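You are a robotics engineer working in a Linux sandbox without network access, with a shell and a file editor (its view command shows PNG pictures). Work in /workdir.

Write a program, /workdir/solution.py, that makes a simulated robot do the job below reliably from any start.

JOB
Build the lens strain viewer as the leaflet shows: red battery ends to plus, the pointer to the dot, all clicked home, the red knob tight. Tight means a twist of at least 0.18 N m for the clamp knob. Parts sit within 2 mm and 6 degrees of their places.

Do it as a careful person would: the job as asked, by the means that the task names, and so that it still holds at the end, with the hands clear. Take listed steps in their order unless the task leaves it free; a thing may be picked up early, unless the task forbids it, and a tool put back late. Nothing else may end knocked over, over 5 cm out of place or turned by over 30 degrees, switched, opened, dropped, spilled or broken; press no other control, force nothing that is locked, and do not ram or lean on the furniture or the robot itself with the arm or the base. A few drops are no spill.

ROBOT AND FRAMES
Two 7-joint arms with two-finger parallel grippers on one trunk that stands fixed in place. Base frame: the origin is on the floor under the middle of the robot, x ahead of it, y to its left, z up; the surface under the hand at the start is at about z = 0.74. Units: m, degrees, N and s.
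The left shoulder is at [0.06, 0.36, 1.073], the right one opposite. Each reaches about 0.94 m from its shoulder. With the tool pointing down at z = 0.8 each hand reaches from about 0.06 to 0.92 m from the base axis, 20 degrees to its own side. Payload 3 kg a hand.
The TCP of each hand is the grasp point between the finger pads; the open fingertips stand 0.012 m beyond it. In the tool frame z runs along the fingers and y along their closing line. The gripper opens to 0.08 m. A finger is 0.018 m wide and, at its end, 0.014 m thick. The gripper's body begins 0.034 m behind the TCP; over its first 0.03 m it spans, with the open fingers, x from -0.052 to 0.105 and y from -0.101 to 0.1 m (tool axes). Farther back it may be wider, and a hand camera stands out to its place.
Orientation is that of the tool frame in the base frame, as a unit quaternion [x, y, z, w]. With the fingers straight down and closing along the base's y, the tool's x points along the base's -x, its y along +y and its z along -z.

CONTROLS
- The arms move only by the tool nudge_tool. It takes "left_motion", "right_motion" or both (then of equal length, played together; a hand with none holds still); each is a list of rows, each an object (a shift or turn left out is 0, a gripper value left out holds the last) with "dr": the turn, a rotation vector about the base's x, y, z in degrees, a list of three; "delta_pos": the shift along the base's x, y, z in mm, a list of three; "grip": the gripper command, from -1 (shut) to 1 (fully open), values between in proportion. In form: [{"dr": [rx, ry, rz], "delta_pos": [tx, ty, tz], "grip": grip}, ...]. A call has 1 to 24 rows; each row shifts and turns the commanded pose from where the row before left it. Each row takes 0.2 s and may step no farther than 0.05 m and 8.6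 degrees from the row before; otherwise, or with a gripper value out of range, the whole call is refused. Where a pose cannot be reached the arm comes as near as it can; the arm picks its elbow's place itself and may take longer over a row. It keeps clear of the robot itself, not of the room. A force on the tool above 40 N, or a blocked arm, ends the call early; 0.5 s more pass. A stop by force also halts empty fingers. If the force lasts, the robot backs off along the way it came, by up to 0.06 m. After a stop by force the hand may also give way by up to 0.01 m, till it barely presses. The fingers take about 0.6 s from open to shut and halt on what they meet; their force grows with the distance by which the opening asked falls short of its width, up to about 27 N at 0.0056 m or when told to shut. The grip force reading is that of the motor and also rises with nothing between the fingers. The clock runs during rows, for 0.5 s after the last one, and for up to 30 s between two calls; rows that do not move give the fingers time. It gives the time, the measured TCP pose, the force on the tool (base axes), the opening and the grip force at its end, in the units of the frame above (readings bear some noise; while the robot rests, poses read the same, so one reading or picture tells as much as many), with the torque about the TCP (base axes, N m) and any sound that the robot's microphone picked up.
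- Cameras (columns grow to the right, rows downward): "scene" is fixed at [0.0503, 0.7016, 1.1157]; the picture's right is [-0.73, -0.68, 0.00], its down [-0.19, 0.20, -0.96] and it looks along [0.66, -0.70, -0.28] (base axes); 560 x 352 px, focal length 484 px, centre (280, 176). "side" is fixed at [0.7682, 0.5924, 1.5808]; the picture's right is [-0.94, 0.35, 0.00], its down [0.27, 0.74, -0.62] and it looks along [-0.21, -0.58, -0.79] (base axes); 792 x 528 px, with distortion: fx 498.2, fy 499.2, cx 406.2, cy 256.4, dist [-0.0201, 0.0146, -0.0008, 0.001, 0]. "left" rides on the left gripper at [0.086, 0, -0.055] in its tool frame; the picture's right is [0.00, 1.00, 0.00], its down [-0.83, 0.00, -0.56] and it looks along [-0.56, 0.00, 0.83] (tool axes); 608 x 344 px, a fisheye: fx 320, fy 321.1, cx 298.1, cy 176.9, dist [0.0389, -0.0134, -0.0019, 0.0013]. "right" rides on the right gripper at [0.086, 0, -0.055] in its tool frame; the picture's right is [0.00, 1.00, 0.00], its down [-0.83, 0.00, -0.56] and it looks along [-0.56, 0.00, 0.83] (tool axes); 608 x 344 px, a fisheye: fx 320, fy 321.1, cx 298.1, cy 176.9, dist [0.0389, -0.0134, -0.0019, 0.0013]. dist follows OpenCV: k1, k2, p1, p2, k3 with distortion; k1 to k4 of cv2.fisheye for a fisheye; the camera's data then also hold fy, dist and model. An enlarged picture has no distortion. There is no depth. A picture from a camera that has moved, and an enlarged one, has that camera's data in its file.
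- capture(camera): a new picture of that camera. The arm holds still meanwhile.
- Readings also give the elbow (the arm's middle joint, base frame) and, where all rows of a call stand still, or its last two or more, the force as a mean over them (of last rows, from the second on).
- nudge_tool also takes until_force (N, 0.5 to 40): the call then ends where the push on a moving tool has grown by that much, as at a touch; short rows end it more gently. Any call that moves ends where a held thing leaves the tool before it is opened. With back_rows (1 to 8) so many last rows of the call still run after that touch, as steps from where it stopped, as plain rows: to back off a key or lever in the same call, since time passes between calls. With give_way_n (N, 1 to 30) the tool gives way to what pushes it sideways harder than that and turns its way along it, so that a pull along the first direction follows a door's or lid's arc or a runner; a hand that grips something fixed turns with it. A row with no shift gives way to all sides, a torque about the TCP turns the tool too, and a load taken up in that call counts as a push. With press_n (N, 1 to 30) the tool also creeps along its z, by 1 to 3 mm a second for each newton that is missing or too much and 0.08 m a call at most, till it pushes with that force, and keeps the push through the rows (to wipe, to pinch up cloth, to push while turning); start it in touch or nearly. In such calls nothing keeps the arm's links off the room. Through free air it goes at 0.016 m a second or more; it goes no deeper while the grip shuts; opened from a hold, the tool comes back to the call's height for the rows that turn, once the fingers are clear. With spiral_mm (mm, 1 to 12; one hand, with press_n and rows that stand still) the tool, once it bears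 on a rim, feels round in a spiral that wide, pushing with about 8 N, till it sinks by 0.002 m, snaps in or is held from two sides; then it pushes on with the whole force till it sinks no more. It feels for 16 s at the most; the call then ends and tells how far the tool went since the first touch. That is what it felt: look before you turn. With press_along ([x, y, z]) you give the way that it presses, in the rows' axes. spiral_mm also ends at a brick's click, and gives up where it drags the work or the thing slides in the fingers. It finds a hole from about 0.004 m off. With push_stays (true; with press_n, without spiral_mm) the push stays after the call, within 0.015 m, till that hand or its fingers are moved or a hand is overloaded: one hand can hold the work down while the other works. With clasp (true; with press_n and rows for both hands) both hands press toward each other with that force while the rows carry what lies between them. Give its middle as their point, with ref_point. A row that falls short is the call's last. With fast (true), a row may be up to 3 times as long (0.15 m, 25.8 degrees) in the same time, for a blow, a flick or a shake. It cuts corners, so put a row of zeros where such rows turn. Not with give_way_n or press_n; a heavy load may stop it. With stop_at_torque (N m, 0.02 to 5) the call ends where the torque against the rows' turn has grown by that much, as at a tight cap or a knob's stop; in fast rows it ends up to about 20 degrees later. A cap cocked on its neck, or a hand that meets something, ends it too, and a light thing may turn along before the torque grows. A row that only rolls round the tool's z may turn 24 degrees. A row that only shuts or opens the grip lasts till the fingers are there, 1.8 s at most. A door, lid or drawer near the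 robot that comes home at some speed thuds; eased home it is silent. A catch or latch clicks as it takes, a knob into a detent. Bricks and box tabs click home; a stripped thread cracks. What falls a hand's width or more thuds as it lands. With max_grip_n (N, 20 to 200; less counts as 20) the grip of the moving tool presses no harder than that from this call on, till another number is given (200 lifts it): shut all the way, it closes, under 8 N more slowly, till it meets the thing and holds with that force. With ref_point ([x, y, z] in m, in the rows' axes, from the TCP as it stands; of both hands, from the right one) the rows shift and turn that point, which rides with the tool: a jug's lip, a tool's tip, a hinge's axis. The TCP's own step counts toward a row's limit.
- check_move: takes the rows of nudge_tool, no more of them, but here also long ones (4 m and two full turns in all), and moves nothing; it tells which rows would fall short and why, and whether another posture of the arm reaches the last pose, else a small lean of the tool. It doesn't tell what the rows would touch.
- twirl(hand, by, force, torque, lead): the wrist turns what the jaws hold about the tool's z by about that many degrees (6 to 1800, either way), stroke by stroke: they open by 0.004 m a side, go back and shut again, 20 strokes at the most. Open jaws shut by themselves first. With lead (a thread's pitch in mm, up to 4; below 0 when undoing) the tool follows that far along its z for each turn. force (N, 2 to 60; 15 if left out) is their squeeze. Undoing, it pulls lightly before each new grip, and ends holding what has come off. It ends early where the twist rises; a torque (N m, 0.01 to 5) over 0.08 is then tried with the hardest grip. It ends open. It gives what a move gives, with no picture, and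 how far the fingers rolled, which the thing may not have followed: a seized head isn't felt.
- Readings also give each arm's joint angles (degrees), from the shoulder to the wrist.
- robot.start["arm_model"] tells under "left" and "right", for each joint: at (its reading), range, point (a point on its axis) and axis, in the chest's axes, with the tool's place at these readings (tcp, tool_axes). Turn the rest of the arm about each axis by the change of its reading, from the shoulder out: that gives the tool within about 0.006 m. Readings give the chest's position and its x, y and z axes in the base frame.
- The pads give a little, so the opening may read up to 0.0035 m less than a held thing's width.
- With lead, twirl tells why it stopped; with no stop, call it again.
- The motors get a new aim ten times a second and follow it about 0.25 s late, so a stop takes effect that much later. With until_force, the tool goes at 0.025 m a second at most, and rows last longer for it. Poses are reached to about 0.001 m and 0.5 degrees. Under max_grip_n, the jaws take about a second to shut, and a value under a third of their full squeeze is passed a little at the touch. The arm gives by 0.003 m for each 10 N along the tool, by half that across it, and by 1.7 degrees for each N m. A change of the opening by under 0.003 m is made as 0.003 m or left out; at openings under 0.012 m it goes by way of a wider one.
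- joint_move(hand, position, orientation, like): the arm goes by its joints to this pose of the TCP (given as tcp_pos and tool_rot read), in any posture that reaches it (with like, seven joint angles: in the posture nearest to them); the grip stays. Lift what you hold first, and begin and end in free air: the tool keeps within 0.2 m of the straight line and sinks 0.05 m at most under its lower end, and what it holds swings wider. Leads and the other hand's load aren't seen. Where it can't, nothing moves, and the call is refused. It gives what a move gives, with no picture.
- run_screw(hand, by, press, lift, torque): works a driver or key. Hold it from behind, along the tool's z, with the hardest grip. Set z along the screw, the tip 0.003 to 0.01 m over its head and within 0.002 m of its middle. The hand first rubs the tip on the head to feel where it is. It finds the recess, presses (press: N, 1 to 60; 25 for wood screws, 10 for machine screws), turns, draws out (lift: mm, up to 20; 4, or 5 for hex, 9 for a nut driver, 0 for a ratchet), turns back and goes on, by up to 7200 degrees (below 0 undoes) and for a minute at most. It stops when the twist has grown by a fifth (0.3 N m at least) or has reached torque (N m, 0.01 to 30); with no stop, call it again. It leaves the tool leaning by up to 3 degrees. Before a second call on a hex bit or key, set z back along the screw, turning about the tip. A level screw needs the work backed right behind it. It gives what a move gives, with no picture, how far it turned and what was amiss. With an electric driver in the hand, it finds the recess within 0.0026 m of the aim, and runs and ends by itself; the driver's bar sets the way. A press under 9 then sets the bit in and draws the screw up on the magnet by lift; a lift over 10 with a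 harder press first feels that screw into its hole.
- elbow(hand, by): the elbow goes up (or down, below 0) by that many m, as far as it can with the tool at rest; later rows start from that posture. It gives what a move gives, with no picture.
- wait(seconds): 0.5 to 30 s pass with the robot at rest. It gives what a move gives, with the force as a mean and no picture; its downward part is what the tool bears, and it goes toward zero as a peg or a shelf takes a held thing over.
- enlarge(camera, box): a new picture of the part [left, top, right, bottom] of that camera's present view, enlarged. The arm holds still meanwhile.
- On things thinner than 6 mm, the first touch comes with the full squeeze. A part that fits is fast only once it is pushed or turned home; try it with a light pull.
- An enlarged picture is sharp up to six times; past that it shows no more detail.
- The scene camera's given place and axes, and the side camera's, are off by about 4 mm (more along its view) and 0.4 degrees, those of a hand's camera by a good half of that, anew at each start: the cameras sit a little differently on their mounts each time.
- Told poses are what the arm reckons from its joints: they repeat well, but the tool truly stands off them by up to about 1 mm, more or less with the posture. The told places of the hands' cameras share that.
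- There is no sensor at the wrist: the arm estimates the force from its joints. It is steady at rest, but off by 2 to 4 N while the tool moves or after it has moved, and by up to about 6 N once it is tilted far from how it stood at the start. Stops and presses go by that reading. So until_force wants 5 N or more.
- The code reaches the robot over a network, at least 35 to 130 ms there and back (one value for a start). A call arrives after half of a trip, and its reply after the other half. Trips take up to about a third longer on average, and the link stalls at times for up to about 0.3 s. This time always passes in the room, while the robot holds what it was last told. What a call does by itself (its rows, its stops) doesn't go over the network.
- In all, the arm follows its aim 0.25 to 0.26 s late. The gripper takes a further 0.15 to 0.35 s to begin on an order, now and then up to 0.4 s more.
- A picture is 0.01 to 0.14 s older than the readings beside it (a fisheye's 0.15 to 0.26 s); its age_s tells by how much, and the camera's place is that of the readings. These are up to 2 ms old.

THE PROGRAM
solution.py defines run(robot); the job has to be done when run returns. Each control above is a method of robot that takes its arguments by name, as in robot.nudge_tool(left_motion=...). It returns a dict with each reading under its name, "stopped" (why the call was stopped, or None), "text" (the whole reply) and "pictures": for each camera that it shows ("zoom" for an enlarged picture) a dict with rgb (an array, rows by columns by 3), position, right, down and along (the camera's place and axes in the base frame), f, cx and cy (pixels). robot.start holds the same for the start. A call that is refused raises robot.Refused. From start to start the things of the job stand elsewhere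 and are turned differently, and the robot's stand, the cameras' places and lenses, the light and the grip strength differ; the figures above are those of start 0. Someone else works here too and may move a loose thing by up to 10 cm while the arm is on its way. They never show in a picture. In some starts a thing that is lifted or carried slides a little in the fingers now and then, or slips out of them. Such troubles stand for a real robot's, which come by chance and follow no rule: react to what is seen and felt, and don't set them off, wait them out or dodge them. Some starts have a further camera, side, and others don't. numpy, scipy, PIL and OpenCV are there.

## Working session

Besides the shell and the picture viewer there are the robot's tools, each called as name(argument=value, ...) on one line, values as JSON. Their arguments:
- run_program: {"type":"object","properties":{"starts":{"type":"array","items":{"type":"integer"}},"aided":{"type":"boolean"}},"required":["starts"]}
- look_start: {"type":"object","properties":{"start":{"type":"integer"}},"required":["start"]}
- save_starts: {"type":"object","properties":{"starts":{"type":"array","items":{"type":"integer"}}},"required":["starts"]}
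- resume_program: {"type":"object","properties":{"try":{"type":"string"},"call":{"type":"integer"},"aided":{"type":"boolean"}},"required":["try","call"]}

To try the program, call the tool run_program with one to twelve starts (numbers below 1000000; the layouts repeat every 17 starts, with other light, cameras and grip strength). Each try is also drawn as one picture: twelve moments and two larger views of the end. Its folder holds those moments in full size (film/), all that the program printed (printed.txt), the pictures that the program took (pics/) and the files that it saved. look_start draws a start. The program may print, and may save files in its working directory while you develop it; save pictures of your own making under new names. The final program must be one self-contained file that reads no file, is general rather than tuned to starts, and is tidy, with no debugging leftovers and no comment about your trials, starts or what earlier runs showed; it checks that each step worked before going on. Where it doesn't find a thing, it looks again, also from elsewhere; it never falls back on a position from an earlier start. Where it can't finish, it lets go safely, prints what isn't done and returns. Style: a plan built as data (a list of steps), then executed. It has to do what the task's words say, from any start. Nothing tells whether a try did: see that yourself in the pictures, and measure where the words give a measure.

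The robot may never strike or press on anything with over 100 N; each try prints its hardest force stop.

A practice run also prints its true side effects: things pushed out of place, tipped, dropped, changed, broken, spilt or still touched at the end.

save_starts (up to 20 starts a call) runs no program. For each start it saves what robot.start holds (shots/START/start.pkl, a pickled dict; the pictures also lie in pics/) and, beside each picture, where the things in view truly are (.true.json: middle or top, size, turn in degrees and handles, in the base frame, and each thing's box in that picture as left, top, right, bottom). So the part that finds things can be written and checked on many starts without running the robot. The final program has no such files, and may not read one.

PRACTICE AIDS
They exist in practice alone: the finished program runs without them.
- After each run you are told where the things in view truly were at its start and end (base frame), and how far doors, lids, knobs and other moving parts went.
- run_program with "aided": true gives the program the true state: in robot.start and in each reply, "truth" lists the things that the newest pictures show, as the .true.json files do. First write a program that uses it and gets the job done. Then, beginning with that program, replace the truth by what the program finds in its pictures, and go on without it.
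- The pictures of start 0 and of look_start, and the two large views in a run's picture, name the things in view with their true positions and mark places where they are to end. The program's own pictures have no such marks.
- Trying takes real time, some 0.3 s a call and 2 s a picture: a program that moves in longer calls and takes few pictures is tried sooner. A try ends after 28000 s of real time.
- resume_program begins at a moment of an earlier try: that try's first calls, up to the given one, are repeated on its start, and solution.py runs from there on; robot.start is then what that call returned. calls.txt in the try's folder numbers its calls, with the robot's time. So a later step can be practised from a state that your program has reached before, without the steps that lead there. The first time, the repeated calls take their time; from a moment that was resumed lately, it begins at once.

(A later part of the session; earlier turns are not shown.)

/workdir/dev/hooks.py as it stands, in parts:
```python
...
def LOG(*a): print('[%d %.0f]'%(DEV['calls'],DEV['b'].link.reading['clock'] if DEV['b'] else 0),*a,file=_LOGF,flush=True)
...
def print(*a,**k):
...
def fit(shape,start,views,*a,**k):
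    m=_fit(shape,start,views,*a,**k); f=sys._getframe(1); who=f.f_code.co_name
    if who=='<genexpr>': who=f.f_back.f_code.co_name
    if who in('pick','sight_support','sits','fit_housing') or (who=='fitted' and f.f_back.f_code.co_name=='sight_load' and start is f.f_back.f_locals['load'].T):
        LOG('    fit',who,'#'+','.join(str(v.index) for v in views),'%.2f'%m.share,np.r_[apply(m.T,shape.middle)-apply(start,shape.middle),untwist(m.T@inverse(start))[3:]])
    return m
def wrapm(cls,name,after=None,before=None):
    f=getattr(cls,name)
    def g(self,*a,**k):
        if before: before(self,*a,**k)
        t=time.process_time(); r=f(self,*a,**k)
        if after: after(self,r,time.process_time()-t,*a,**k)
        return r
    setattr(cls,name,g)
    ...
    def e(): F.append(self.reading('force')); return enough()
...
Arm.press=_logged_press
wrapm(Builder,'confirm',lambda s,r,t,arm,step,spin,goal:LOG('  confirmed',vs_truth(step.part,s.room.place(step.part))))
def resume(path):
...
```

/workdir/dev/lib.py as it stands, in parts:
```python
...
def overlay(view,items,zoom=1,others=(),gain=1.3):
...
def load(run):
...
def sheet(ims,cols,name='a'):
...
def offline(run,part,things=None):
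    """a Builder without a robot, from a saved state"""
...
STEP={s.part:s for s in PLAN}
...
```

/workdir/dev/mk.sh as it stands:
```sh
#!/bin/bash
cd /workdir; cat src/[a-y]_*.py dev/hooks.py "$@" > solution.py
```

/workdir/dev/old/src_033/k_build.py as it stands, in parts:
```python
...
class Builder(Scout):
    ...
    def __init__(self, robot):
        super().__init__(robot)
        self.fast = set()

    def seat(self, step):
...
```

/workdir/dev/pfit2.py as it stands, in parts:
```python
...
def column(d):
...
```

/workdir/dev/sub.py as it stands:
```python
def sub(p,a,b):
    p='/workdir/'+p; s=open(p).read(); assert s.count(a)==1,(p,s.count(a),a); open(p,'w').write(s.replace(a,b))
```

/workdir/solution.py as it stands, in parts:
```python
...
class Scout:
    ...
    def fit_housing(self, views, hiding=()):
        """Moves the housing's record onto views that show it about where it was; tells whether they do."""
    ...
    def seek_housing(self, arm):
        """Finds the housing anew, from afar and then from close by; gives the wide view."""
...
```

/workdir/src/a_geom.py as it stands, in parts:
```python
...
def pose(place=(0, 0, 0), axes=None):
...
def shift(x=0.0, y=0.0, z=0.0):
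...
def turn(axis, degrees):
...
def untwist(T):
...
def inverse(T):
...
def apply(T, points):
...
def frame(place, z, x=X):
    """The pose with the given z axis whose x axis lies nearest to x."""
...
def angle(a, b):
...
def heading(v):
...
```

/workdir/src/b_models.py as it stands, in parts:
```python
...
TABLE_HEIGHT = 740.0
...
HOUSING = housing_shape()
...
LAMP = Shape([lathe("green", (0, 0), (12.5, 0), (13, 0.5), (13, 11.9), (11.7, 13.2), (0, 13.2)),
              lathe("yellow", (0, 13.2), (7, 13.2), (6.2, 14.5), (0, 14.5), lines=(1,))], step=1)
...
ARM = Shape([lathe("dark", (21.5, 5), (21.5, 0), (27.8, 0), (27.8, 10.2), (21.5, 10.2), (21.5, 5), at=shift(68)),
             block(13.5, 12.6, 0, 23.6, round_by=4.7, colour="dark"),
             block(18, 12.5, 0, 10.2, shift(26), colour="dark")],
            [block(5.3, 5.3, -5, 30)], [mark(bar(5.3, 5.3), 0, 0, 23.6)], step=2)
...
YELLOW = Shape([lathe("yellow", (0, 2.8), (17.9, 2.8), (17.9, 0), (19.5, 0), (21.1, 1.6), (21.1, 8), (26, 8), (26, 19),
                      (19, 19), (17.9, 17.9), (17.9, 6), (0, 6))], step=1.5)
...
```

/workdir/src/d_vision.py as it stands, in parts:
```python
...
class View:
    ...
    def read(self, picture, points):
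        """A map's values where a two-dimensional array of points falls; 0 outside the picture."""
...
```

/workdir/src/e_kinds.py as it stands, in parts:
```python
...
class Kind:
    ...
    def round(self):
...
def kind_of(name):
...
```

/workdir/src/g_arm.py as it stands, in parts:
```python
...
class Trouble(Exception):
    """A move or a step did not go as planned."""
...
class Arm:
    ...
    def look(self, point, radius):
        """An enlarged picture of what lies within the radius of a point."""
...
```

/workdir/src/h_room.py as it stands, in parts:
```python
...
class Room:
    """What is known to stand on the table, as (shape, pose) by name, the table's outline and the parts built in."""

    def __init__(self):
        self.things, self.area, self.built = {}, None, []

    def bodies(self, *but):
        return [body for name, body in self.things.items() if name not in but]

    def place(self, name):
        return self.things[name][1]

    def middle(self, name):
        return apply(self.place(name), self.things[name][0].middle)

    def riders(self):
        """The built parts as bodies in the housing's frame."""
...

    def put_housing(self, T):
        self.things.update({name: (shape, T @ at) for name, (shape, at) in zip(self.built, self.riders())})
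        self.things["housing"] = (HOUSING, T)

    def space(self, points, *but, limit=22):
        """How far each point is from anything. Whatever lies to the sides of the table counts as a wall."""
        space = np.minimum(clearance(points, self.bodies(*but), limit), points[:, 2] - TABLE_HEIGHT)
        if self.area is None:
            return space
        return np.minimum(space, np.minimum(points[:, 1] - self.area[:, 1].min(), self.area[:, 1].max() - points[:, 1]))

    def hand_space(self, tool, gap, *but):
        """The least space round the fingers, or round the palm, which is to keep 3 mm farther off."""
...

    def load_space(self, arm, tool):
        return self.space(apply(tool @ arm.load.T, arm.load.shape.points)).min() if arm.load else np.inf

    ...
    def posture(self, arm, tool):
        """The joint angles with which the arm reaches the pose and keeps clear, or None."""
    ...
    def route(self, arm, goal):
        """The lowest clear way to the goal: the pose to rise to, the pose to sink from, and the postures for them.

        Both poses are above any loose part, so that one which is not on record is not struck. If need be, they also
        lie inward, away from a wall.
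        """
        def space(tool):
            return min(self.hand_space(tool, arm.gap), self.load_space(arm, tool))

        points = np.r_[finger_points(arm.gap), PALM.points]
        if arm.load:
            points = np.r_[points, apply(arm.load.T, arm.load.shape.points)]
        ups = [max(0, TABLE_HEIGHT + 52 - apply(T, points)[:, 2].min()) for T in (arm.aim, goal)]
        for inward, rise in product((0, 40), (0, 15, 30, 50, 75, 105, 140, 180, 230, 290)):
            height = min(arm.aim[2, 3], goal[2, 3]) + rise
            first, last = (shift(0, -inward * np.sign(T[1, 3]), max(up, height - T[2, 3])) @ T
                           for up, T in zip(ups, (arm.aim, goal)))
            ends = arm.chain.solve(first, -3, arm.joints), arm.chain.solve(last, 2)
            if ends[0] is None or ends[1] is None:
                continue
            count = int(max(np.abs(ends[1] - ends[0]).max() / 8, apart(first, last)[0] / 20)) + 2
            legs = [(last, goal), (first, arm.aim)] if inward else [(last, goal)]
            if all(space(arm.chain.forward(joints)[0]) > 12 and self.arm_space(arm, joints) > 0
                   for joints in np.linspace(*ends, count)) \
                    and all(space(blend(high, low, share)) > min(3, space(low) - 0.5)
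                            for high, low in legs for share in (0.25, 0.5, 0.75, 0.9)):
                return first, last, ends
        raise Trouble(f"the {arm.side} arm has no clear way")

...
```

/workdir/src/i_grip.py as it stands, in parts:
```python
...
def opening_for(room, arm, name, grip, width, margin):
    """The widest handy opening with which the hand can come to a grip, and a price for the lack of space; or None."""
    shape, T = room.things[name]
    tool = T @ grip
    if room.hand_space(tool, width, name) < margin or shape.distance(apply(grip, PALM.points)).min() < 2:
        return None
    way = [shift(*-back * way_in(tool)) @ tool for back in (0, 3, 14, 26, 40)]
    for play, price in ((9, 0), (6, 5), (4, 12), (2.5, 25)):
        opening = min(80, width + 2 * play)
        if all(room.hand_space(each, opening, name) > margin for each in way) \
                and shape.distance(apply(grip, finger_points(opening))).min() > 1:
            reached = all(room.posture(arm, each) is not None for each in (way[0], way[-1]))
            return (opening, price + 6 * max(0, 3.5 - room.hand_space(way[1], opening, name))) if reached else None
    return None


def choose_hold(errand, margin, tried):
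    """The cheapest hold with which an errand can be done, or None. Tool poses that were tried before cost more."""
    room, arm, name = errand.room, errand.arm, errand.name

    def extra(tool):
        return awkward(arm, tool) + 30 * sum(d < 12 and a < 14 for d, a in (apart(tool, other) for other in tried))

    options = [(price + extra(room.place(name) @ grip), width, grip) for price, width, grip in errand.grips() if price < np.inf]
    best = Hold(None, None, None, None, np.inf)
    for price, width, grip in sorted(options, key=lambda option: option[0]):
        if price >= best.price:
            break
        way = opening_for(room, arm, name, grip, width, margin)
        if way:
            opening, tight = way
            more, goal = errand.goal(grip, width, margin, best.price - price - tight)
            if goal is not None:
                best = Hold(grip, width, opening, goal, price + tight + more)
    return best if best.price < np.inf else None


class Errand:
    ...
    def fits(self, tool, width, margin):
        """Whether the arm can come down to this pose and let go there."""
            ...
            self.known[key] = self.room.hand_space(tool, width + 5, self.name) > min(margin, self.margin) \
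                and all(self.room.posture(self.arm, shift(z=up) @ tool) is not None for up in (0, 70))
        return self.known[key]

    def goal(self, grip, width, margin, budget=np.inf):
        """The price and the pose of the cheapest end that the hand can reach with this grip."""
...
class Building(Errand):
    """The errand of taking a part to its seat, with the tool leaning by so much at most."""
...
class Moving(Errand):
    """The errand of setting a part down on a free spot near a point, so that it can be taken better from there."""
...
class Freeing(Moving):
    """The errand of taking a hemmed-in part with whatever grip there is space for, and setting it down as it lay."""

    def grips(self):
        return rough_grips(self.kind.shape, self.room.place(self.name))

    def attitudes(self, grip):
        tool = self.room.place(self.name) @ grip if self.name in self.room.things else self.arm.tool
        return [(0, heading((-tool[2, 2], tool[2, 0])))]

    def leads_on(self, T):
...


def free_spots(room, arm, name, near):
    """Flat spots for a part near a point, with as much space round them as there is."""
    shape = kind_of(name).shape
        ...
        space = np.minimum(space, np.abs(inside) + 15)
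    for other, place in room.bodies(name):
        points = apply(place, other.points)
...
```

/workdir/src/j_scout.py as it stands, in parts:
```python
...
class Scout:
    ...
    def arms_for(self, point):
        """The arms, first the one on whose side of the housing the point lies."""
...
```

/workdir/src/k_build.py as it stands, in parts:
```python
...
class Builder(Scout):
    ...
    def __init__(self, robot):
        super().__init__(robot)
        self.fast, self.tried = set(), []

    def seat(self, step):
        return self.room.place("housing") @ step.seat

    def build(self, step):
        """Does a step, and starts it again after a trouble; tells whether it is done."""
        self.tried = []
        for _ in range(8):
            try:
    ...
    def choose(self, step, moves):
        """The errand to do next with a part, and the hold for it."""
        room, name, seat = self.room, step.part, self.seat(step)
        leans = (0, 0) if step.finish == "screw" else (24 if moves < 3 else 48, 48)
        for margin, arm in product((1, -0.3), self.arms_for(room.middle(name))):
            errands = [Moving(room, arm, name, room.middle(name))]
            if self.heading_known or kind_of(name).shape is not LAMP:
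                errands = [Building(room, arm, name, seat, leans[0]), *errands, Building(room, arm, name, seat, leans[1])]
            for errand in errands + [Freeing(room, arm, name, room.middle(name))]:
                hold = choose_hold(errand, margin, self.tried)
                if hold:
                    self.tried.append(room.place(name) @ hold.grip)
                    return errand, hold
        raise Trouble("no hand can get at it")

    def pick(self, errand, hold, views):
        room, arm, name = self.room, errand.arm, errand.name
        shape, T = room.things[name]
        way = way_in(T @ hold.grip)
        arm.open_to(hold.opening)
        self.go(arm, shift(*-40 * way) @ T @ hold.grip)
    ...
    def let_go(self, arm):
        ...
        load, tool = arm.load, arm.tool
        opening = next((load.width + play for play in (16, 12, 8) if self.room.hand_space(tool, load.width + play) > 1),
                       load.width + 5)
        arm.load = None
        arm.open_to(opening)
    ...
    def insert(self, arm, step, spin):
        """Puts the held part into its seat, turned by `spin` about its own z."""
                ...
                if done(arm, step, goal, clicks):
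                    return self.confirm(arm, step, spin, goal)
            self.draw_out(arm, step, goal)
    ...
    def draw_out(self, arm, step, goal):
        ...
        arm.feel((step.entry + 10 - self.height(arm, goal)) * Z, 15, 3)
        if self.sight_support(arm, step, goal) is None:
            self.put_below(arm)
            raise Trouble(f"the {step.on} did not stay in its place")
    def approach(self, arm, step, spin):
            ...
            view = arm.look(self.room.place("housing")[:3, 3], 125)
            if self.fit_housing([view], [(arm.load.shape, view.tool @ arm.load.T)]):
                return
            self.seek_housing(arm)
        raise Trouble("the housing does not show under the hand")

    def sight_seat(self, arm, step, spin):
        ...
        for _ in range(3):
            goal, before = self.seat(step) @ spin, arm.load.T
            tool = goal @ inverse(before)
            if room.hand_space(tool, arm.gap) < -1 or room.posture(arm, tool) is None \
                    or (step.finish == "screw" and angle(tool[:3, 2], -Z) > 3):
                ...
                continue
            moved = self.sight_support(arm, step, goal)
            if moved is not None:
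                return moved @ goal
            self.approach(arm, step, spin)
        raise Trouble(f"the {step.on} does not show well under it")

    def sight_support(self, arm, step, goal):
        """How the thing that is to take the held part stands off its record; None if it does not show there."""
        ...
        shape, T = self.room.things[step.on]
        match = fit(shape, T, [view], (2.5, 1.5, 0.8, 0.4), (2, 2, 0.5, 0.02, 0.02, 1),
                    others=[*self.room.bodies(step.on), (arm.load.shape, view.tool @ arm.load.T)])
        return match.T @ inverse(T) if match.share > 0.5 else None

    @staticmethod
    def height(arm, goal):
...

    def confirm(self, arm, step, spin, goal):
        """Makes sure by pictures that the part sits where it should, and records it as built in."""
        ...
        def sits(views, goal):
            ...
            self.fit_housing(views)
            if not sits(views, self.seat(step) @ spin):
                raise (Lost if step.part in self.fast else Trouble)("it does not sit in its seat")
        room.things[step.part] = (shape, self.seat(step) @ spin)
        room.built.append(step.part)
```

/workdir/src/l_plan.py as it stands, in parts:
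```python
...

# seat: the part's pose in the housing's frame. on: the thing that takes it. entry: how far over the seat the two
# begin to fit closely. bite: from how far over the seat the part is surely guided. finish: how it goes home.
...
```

```bash
cd /workdir && cat > /tmp/t.py <<'E'
import sys; sys.path.insert(0,'/workdir/dev')
from lib import *
for run in ['034_start73','034_start72','034_start74','034_start75','033_start65','033_start53','029','030_start36']:
    V=load(run); last=None; print(run)
    for v in V:
        if v.tag.split(':')[0] in('filter arm','clamp knob','yellow ring','eyepiece') and v.truth:
            t={x['name']:x for x in v.truth}
            if all(n in t for n in('filter arm','square column','viewer housing')) and t['filter arm']['centre'][2]<0.875 and t['filter arm']['centre'][2]>0.86:
                cur=tuple((round(t[n]['yaw']),t[n]['tilt'],tuple(np.round(np.array(t[n]['centre'])*1000).tolist())) for n in('filter arm','square column','viewer housing'))
                if cur!=last: print('  ',v.index,v.tag,cur)
                last=cur
V=load('034_start73')
ims=[]
for i in (89,100,101,105,107,125):
    v=V[i]; T=v.things.get('filter arm'); 
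    im=overlay(v,[(ARM,T)] if T is not None else [],1); ims.append(cv2.resize(im,(520,520)))
sheet(ims,3)
E
python /tmp/t.py
```

```text
034_start73
   89 filter arm:confirm ((-90, 2, (610.0, 81.0, 869.0)), (-90, 0, (610.0, 122.0, 829.0)), (-90, 0, (579.0, 54.0, 764.0)))
   101 clamp knob:confirm ((-93, 0, (609.0, 83.0, 870.0)), (-90, 0, (611.0, 124.0, 829.0)), (-90, 0, (580.0, 56.0, 764.0)))
   149 yellow ring:sight_support ((-94, 0, (609.0, 83.0, 870.0)), (-90, 0, (612.0, 124.0, 829.0)), (-90, 0, (581.0, 56.0, 764.0)))
   158 yellow ring:confirm ((-93, 0, (609.0, 83.0, 870.0)), (-90, 0, (612.0, 124.0, 829.0)), (-90, 0, (581.0, 56.0, 764.0)))
034_start72
   89 filter arm:confirm ((-90, 2, (660.0, -18.0, 869.0)), (-90, 0, (660.0, 23.0, 829.0)), (-90, 0, (629.0, -46.0, 764.0)))
   96 clamp knob:confirm ((-90, 0, (659.0, -18.0, 870.0)), (-90, 0, (659.0, 23.0, 829.0)), (-90, 0, (629.0, -45.0, 764.0)))
034_start74
   90 filter arm:confirm ((-90, 2, (659.0, 83.0, 869.0)), (-90, 0, (659.0, 124.0, 829.0)), (-90, 0, (628.0, 56.0, 764.0)))
   97 clamp knob:confirm ((-89, 0, (657.0, 84.0, 870.0)), (-89, 0, (657.0, 125.0, 829.0)), (-89, 0, (627.0, 56.0, 764.0)))
034_start75
   96 filter arm:confirm ((-89, 2, (609.0, 30.0, 869.0)), (-179, 0, (608.0, 71.0, 829.0)), (-89, 0, (578.0, 3.0, 764.0)))
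   103 clamp knob:confirm ((-89, 0, (609.0, 31.0, 870.0)), (-179, 0, (608.0, 72.0, 829.0)), (-89, 0, (578.0, 3.0, 764.0)))
033_start65
   100 filter arm:confirm ((-91, 2, (609.0, -18.0, 869.0)), (-1, 0, (610.0, 23.0, 829.0)), (-91, 0, (577.0, -44.0, 764.0)))
   115 clamp knob:confirm ((-91, 0, (608.0, -18.0, 870.0)), (-1, 0, (609.0, 23.0, 829.0)), (-91, 0, (577.0, -44.0, 764.0)))
033_start53
   92 filter arm:confirm ((-89, 2, (657.0, 82.0, 869.0)), (-89, 0, (657.0, 123.0, 829.0)), (-89, 0, (627.0, 55.0, 764.0)))
   99 clamp knob:confirm ((-89, 0, (657.0, 82.0, 870.0)), (-89, 0, (657.0, 123.0, 829.0)), (-89, 0, (626.0, 55.0, 764.0)))
029
   80 filter arm:confirm ((-90, 2, (660.0, 82.0, 869.0)), (-90, 0, (660.0, 123.0, 829.0)), (-90, 0, (629.0, 55.0, 764.0)))
   89 clamp knob:confirm ((-90, 0, (659.0, 83.0, 870.0)), (-90, 0, (659.0, 124.0, 829.0)), (-90, 0, (629.0, 56.0, 764.0)))
030_start36
   103 filter arm:confirm ((-90, 2, (660.0, 82.0, 869.0)), (-90, 0, (660.0, 123.0, 829.0)), (-90, 0, (629.0, 55.0, 764.0)))
```

View /workdir/pics/a.png

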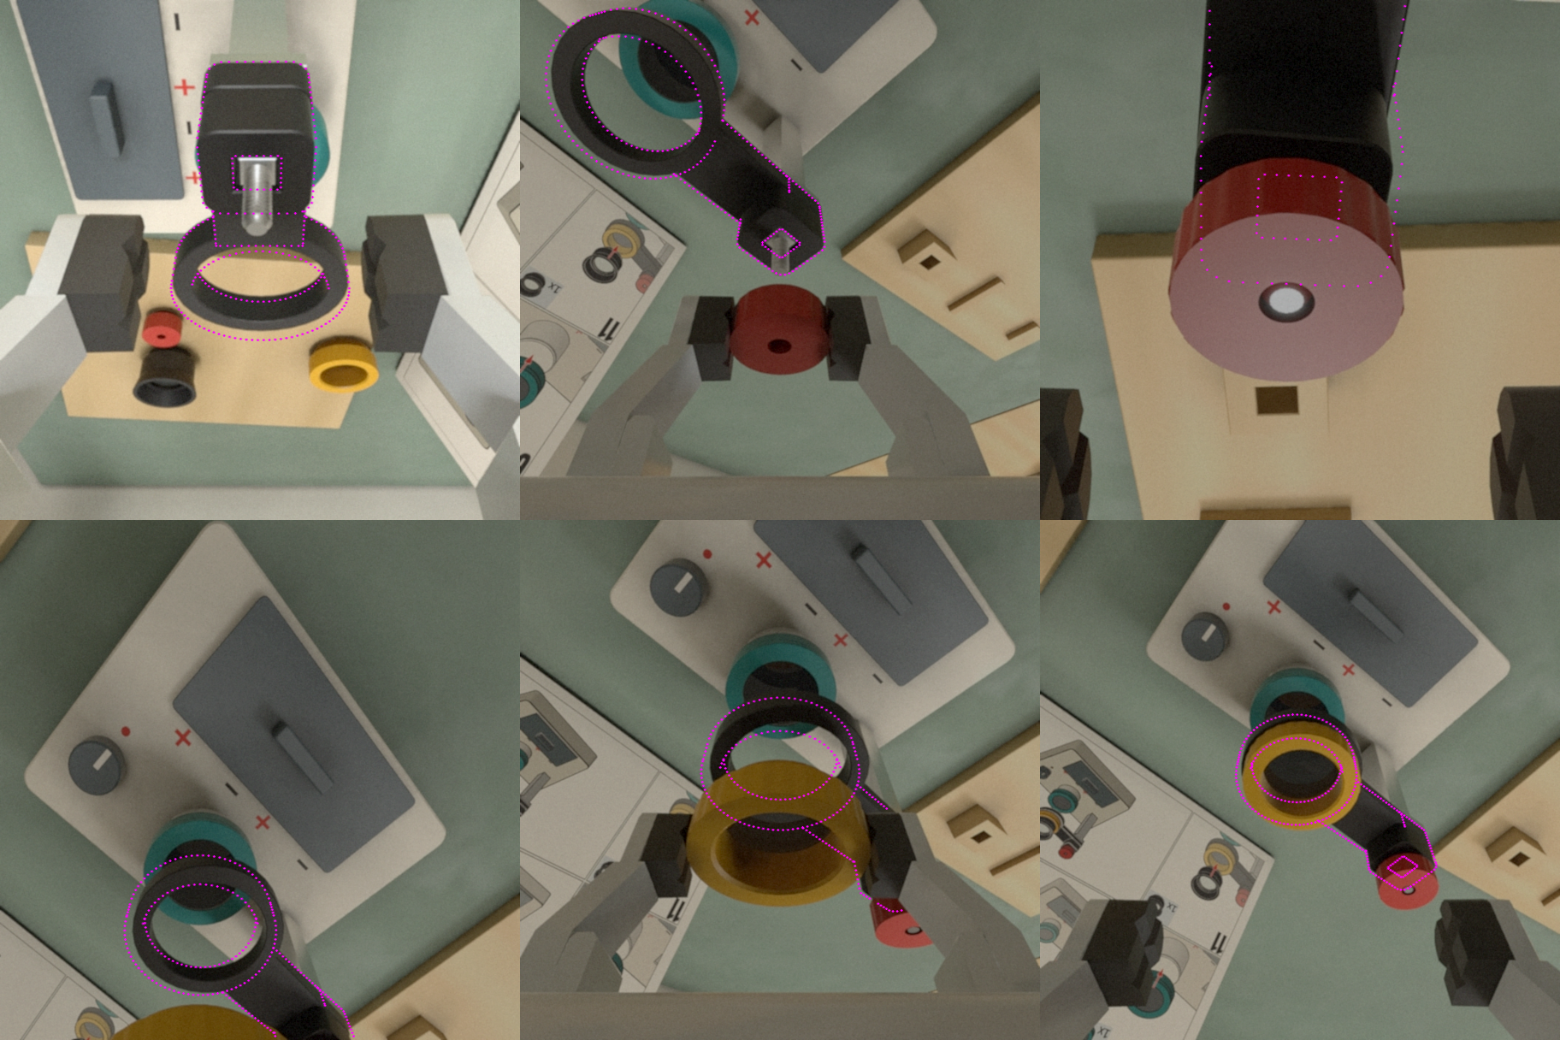

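```bash
cd /workdir && python - <<'E'
import sys; sys.path.insert(0,'dev')
from sub import sub
# room
sub('src/h_room.py','''    """What is known to stand on the table, as (shape, pose) by name, the table's outline and the parts built in."""

    def __init__(self):
        self.things, self.area, self.built = {}, None, []
''','''    """What is known to stand on the table, as (shape, pose) by name, the table's outline and the parts built in.

    `tried` holds the tool poses at which the part in work has been gripped so far.
    """

    def __init__(self):
        self.things, self.area, self.built, self.tried = {}, None, [], []
''')
sub('src/h_room.py','''    def put_housing(self, T):
        self.things.update({name: (shape, T @ at) for name, (shape, at) in zip(self.built, self.riders())})
        self.things["housing"] = (HOUSING, T)
''','''    def put_housing(self, T):
        self.things.update({name: (shape, T @ at) for name, (shape, at) in zip(self.built, self.riders())})
        self.things["housing"] = (HOUSING, T)

    def correct(self, name, T):
        if name == "housing":
            self.put_housing(T)
        else:
            self.things[name] = (self.things[name][0], T)
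''')
sub('src/h_room.py','''    def load_space(self''','''    def open_above(self, tool, gap, *but):
        """Whether the hand can sink from high up to just over a pose."""
        return all(self.hand_space(shift(z=up) @ tool, gap, *but) > 1 for up in (20, 38, 58, 80, 105, 135))

    def load_space(self''')
sub('src/h_room.py','''> min(3, space(low) - 0.5)''','''> min(0.5, space(low) - 0.5)''')
# grips
sub('src/i_grip.py','''            reached = all(room.posture(arm, each) is not None for each in (way[0], way[-1]))
''','''            reached = all(room.posture(arm, each) is not None for each in (way[0], way[-1])) \\
                and room.open_above(way[-1], opening, name)
''')
sub('src/i_grip.py','''                and all(self.room.posture(self.arm, shift(z=up) @ tool) is not None for up in (0, 70))
''','''                and all(self.room.posture(self.arm, shift(z=up) @ tool) is not None for up in (0, 70)) \\
                and self.room.open_above(tool, width + 5, self.name)
''')
sub('src/i_grip.py','def choose_hold(errand, margin, tried):','def choose_hold(errand, margin):')
sub('src/i_grip.py','for other in tried))','for other in room.tried))')
sub('src/i_grip.py','''        return self.room.hand_space(tool, 60, self.name) > 1 \\
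''','''        return self.room.hand_space(tool, 60, self.name) > 1 and self.room.open_above(tool, 60, self.name) \\
''')
sub('src/i_grip.py','''and setting it down as it lay."""

''','''and setting it down as it lay."""

    def __init__(self, room, arm, name, near):
        super().__init__(room, arm, name, near)
        fresh = [spot for spot in self.spots if all(np.linalg.norm(spot - tool[:3, 3]) > 50 for tool in room.tried)]
        self.spots = fresh or self.spots

''')
s=open('src/i_grip.py').read()
a=s.index('    for other, place in room.bodies(name):'); 
s=s[:a]+'''    points = np.concatenate([apply(place, other.points) for other, place in room.bodies(name)])
    low, tall = (KDTree(np.r_[points[points[:, 2] > TABLE_HEIGHT + height, :2], [(0, 0)]]).query(spots[:, :2])[0]
                 for height in (13, 55))
    space = np.minimum(space, low) - shape.reach
    headroom = np.minimum(tall + 50, np.minimum(spots[:, 1] - room.area[:, 1].min(), room.area[:, 1].max() - spots[:, 1]))
    worth = np.minimum(space, 50) + 0.4 * np.minimum(headroom, 190) - 0.06 * np.linalg.norm(spots - near, axis=1)
    chosen = []
    for k in np.argsort(-worth):
        if space[k] > 10 and len(chosen) < 5 and all(np.linalg.norm(spots[k] - c) > 70 for c in chosen):
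            chosen.append(spots[k])
    return chosen
'''
open('src/i_grip.py','w').write(s)
sub('src/i_grip.py','''    """Flat spots for a part near a point, with as much space round them as there is."""''','''    """Flat spots for a part near a point, with space round them, and away from tall things that would cramp the hand."""''')
# builder
sub('src/k_build.py','''        self.fast, self.tried = set(), []
''','''        self.fast = set()
''')
sub('src/k_build.py','''        self.tried = []
''','''        self.room.tried = []
''')
sub('src/k_build.py','''        return self.room.place("housing") @ step.seat
''','''        return self.room.place(step.on) @ step.seat
''')
s=open('src/k_build.py').read()
a=s.index('        room, name, seat = self.room, step.part, self.seat(step)'); b=s.index('    def pick(self')
s=s[:a]+'''        room, name, seat = self.room, step.part, self.seat(step)
        point = room.middle(name)
        leans = (0, 0) if step.finish == "screw" else (24 if moves < 3 else 48, 48)
        errands = []
        for arm in self.arms_for(point):
            errands += [Building(room, arm, name, seat, leans[0]), Moving(room, arm, name, point),
                        Building(room, arm, name, seat, leans[1])]
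        if kind_of(name).shape is LAMP and not self.heading_known:
            errands = [errand for errand in errands if not isinstance(errand, Building)]
        errands += [Freeing(room, arm, name, point) for arm in self.arms_for(point)]
        for margin, errand in product((1, -0.3), errands):
            hold = choose_hold(errand, margin)
            if hold:
                room.tried.append(room.place(name) @ hold.grip)
                return errand, hold
        raise Trouble("no hand can get at it")

'''+s[b:]
open('src/k_build.py','w').write(s)
sub('src/k_build.py','''        opening = next((load.width + play for play in (16, 12, 8) if self.room.hand_space(tool, load.width + play) > 1),
                       load.width + 5)
''','''        opening = load.width + next((play for play in (16, 12, 8, 5) if self.room.hand_space(tool, load.width + play) > 2), 3.5)
''')
sub('src/k_build.py','''        if self.sight_support(arm, step, goal) is None:
''','''        if not self.sight_support(arm, step):
''')
sub('src/k_build.py','''            goal, before = self.seat(step) @ spin, arm.load.T
            tool = goal @ inverse(before)
''','''            before = arm.load.T
            tool = self.seat(step) @ spin @ inverse(before)
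''')
sub('src/k_build.py','''            moved = self.sight_support(arm, step, goal)
            if moved is not None:
                return moved @ goal
''','''            if self.sight_support(arm, step):
                return self.seat(step) @ spin
''')
s=open('src/k_build.py').read()
a=s.index('    def sight_support'); b=s.index('    @staticmethod')
s=s[:a]+'''    def sight_support(self, arm, step):
        """Measures anew the thing that is to take the held part; tells whether it shows about where it was."""
        view = arm.look(self.seat(step)[:3, 3], 90)
        shape, T = self.room.things[step.on]
        play = 4 if shape is ARM else 1
        match = fit_about(shape, T, [view], 3, 0.65, (2.5, 1.5, 0.8, 0.4), (2, 2, 0.5, 0.02, 0.02, play),
                          others=[*self.room.bodies(step.on), (arm.load.shape, view.tool @ arm.load.T)])
        if match.share > 0.5:
            self.room.correct(step.on, match.T)
        return match.share > 0.5

'''+s[b:]
open('src/k_build.py','w').write(s)
sub('src/k_build.py','''        room.things[step.part] = (shape, self.seat(step) @ spin)
        room.built''','''        room.things[step.part] = (shape, self.seat(step))
        room.built''')
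sub('src/k_build.py','''            if not sits(views, self.seat(step) @ spin):''','''            if not sits(views, self.seat(step)):''')
sub('src/k_build.py','''return self.confirm(arm, step, spin, goal)''','''return self.confirm(arm, step, goal)''')
sub('src/k_build.py','''def confirm(self, arm, step, spin, goal):''','''def confirm(self, arm, step, goal):''')
sub('dev/hooks.py','''lambda s,r,t,arm,step,spin,goal:LOG('  confirmed\'''','''lambda s,r,t,arm,step,goal:LOG('  confirmed\'''')
s=open('src/l_plan.py').read()
a=s.index('# seat: the part'); b=s.index('def run')
s=s[:a]+'''# on: the thing that takes the part. seat: the part's pose in that thing's frame. entry: how far over the seat the two
# begin to fit closely. bite: from how far over the seat the part is surely guided. finish: how it goes home.
Step = namedtuple("Step", "part on seat entry bite finish")
PLAN = [
    Step("battery 1", "housing", frame((-37, -28.5, -12.5), -Y), 19.5, 7.5, "click"),
    Step("battery 2", "housing", frame((-37, 28.5, -12.5), -Y), 19.5, 7.5, "click"),
    Step("cover", "housing", shift(-37, 0, -3.3) @ turn(Z, 90), 3.3, 2.4, "click"),
    Step("dimmer knob", "housing", shift(33, -66, -0.3) @ turn(Z, 180), 9, 6, "click"),
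    Step("lamp", "housing", shift(31, 0, 7.6), 7.8, 6.7, "click"),
    Step("diffuser cup", "housing", shift(31), 7.7, 5, "rest"),
    Step("teal ring", "diffuser cup", shift(z=19), 9, 6, "rest"),
    Step("column", "housing", shift(31, 68, -16.4), 16.4, 12, "click"),
    Step("filter arm", "column", shift(z=96.2) @ turn(Z, -90), 23, 18, "rest"),
    Step("clamp knob", "column", shift(z=120.2), 15, 10, "screw"),
    Step("yellow ring", "filter arm", shift(68, 0, 2), 8, 5, "rest"),
    Step("eyepiece", "yellow ring", shift(z=12), 7, 4, "rest"),
]


'''+s[b:]
open('src/l_plan.py','w').write(s)
sub('dev/hooks.py','''    if who=='<genexpr>': who=f.f_back.f_code.co_name
''','''    if who=='<genexpr>': who=f.f_back.f_code.co_name
''')
sub('dev/hooks.py','''def wrapm(''','''_fit_about=fit_about
def fit_about(shape,start,views,*a,**k):
    m=_fit_about(shape,start,views,*a,**k); who=sys._getframe(1).f_code.co_name
    if who in('sight_support','fit_housing'): LOG('    fit',who,'#'+','.join(str(v.index) for v in views),'%.2f'%m.share,np.r_[apply(m.T,shape.middle)-apply(start,shape.middle),untwist(m.T@inverse(start))[3:]])
    return m
def wrapm(''')
E
cat > /tmp/t.py <<'E'
import sys; sys.path.insert(0,'/workdir/dev')
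from lib import *
import time
V=load('034_start73')
for i in (107,108,114,117,120,123,132,135):
    v=V[i]; b=offline('034_start73','yellow ring',v.things); T=v.things['filter arm']
    o=[*b.room.bodies('filter arm'),(YELLOW,v.tool@v.load[1])]
    m=fit_about(ARM,T,[v],3,.65,(2.5,1.5,.8,.4),(2,2,.5,.02,.02,4),others=o)
    print(i,'%.2f'%m.share,apply(m.T,(68,0,0))-apply(T,(68,0,0)),untwist(inverse(T)@m.T))
def show(b,step,moves=0):
    b.heading_known=True
    t=time.time()
    try: e,h=b.choose(step,moves)
    except Trouble as x: print(step.part,'TROUBLE',x,'%.0fs'%(time.time()-t)); return
    tool=b.room.place(e.name)@h.grip
    print(step.part,type(e).__name__,e.arm.side,'%.0fs price %.0f width %.1f play %.0f tilt %.0f yaw %.0f space %.1f'%(time.time()-t,h.price,h.width,h.opening-h.width,angle(tool[:3,2],-Z),heading(tool[:3,1]),b.room.hand_space(tool,h.opening,e.name)),h.goal[:3,3].round(),'tilt %.0f'%angle(h.goal[:3,2],Z))
    return e,h
V=load('034_start76')
for k in (0,1):
    v=[v for v in V if v.tag=='lamp:pick'][k]
    b=offline('034_start76','lamp',v.things); show(b,STEP['lamp'])
V=load('034_start71')
for v in (V[18],V[-1]):
    b=offline('034_start71','battery 1',v.things); show(b,STEP['battery 1'])
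E
python /tmp/t.py
```

```text
107 0.63 [-4.18  0.31  0.01] [-0.28 -2.03  0.01  0.   -0.   -1.81]
108 0.60 [-4.18  0.31 -0.  ] [-0.3  -2.77 -0.    0.    0.   -1.19]
114 0.61 [-2.76  0.77  0.01] [-0.76 -1.53  0.01  0.    0.   -1.03]
117 0.59 [ 2.54  3.67 -0.02] [-3.67  2.89 -0.02 -0.    0.   -0.29]
120 0.67 [-4.05  0.59  0.03] [-0.58 -2.53  0.03  0.   -0.   -1.28]
123 0.60 [-5.02 -0.14 -0.08] [ 0.16 -3.15 -0.08  0.    0.   -1.58]
132 0.71 [-3.99  0.12 -0.02] [-0.03 -0.43 -0.02  0.   -0.   -3.  ]
135 0.58 [-3.94  0.48  0.04] [-0.47 -2.11  0.04  0.   -0.   -1.54]
lamp Moving right 18s price 161 width 26.0 play 18 tilt 35 yaw -105 space 2.1 [ 597. -196.  768.] tilt 108
lamp Moving right 9s price 151 width 26.0 play 18 tilt 48 yaw 157 space 1.3 [ 577. -196.  767.] tilt 102
battery 1 Freeing left 13s price 10 width 50.6 play 18 tilt 0 yaw 98 space 3.6 [660. 460. 747.] tilt 91
battery 1 Building left 1s price 31 width 14.0 play 18 tilt 12 yaw -41 space 2.6 [492.  27. 765.] tilt 90
```

```bash
cd /workdir && cat > /tmp/t.py <<'E'
import sys; sys.path.insert(0,'/workdir/dev')
from lib import *
for run in ['034_start73','034_start72','034_start74','034_start75','033_start65','033_start53']:
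  V=load(run); print(run)
  for k,v in enumerate(V):
    if v.tag!='yellow ring:approach': continue
    b=offline(run,'yellow ring',V[k+1].things); T=b.room.place('filter arm')
    o=[*b.room.bodies('filter arm'),(YELLOW,v.tool@v.load[1])]
    M=[fit(ARM,T@turn(Z,a),[v],(2.5,1.5,.8,.4),(.5,.5,.5,.02,.02,3),others=o) for a in (0,-3,3)]
    m=max(M,key=lambda m:m.share)
    w=V[k+2]; m2=fit(ARM,m.T,[w],(2.5,1.5,.8,.4),(2,2,.5,.02,.02,1),others=[*b.room.bodies('filter arm'),(YELLOW,w.tool@w.load[1])]) if w.tag.endswith('support') else m
    print('  ',k,['%.2f'%m.share for m in M],apply(m.T,(68,0,0))-apply(T,(68,0,0)),'%.1f'%untwist(inverse(T)@m.T)[5],'| %.2f'%m2.share,apply(m2.T,(68,0,0))-apply(T,(68,0,0)))
E
python /tmp/t.py
```

```text
034_start73
   105 ['0.41', '0.73', '0.45'] [-4.26  0.06 -0.21] -3.4 | 0.68 [-4.17  0.36 -0.3 ]
   112 ['0.73', '0.74', '0.36'] [-4.29 -0.01 -0.29] -3.5 | 0.68 [-3.95  0.34 -0.26]
   118 ['0.72', '0.73', '0.42'] [-4.19  0.05 -0.25] -3.4 | 0.75 [-4.    0.63 -0.28]
   121 ['0.74', '0.74', '0.42'] [-4.18  0.12 -0.22] -3.4 | 0.66 [-4.16  0.28 -0.22]
   130 ['0.74', '0.76', '0.40'] [-4.21  0.02 -0.25] -3.4 | 0.70 [-4.22  0.08 -0.31]
   133 ['0.74', '0.73', '0.37'] [-3.97  0.16 -0.1 ] -3.2 | 0.68 [-4.    0.5  -0.09]
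   140 ['0.42', '0.74', '0.41'] [-4.34  0.09 -0.2 ] -3.5 | 0.69 [-4.02  0.61 -0.21]
   146 ['0.39', '0.74', '0.39'] [-4.29  0.06 -0.22] -3.4 | 0.76 [-3.7   0.32 -0.23]
   152 ['0.42', '0.74', '0.42'] [-4.18  0.08 -0.2 ] -3.4 | 0.72 [-4.19  0.41 -0.24]
   155 ['0.41', '0.71', '0.41'] [-4.18  0.07 -0.24] -3.3 | 0.73 [-4.14  0.04 -0.29]
   164 ['0.44', '0.66', '0.46'] [-3.94  0.13 -0.18] -3.2 | 0.62 [-4.15 -0.05 -0.17]
   176 ['0.69', '0.70', '0.43'] [-3.97  0.11 -0.11] -3.3 | 0.62 [-4.08  0.09 -0.16]
   188 ['0.67', '0.69', '0.47'] [-3.99  0.14 -0.13] -3.3 | 0.68 [-3.9   0.21 -0.29]
   194 ['0.61', '0.63', '0.41'] [-3.9   0.17 -0.11] -3.2 | 0.60 [-4.25  0.6  -0.12]
   197 ['0.64', '0.66', '0.45'] [-3.97  0.17 -0.15] -3.3 | 0.72 [-4.41  0.23 -0.47]
   200 ['0.46', '0.62', '0.42'] [-3.94  0.16 -0.12] -3.2 | 0.62 [-3.94  0.16 -0.12]
   205 ['0.44', '0.64', '0.46'] [-3.98  0.07 -0.15] -3.2 | 0.59 [-3.31  0.96 -0.11]
   208 ['0.63', '0.63', '0.42'] [-3.97  0.16 -0.19] -3.2 | 0.63 [-4.19  0.27 -0.37]
034_start72
   100 ['0.79', '0.79', '0.78'] [-0.31  0.27  0.02] -0.2 | 0.74 [-0.14  0.37 -0.02]
034_start74
   101 ['0.82', '0.82', '0.80'] [0.18 0.33 0.09] 0.2 | 0.77 [0.44 0.83 0.07]
034_start75
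   107 ['0.77', '0.78', '0.78'] [0.19 0.34 0.03] 0.2 | 0.74 [0.61 0.46 0.04]
033_start65
   119 ['0.76', '0.76', '0.75'] [-0.39  0.27 -0.14] -0.0 | 0.71 [-0.15  0.62 -0.15]
033_start53
   103 ['0.64', '0.64', '0.64'] [0.42 0.3  0.12] 0.1 | 0.64 [0.94 0.84 0.12]
```

```bash
cd /workdir && python - <<'E'
import sys; sys.path.insert(0,'dev')
from sub import sub
sub('src/k_build.py','''        play = 4 if shape is ARM else 1
        match = fit_about(shape, T, [view], 3, 0.65, (2.5, 1.5, 0.8, 0.4), (2, 2, 0.5, 0.02, 0.02, play),
                          others=[*self.room.bodies(step.on), (arm.load.shape, view.tool @ arm.load.T)])
''','''        match = fit(shape, T, [view], (2.5, 1.5, 0.8, 0.4), (2, 2, 0.5, 0.02, 0.02, 1),
                    others=[*self.room.bodies(step.on), (arm.load.shape, view.tool @ arm.load.T)])
''')
sub('src/k_build.py','''            if self.fit_housing([view], [(arm.load.shape, view.tool @ arm.load.T)]):
                return
            self.seek_housing(arm)
        raise Trouble("the housing does not show under the hand")
''','''            held = (arm.load.shape, view.tool @ arm.load.T)
            if self.fit_housing([view], [held]):
                if step.on == "filter arm":
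                    self.fit_swivel(view, held)
                return
            self.seek_housing(arm)
        raise Trouble("the housing does not show under the hand")

    def fit_swivel(self, view, held):
        """Measures how far the knob has dragged the filter arm round, within its play on the column."""
        T, others = self.room.place("filter arm"), [*self.room.bodies("filter arm"), held]
        matches = [fit(ARM, T @ turn(Z, a), [view], (2.5, 1.5, 0.8, 0.4), (0.5, 0.5, 0.5, 0.02, 0.02, 3), others=others)
                   for a in (0, -3, 3)]
        self.room.correct("filter arm", max(matches, key=lambda match: match.share).T)
''')
E
dev/mk.sh; python -m pyflakes solution.py 2>/dev/null | head
```

```text
(no output)
```

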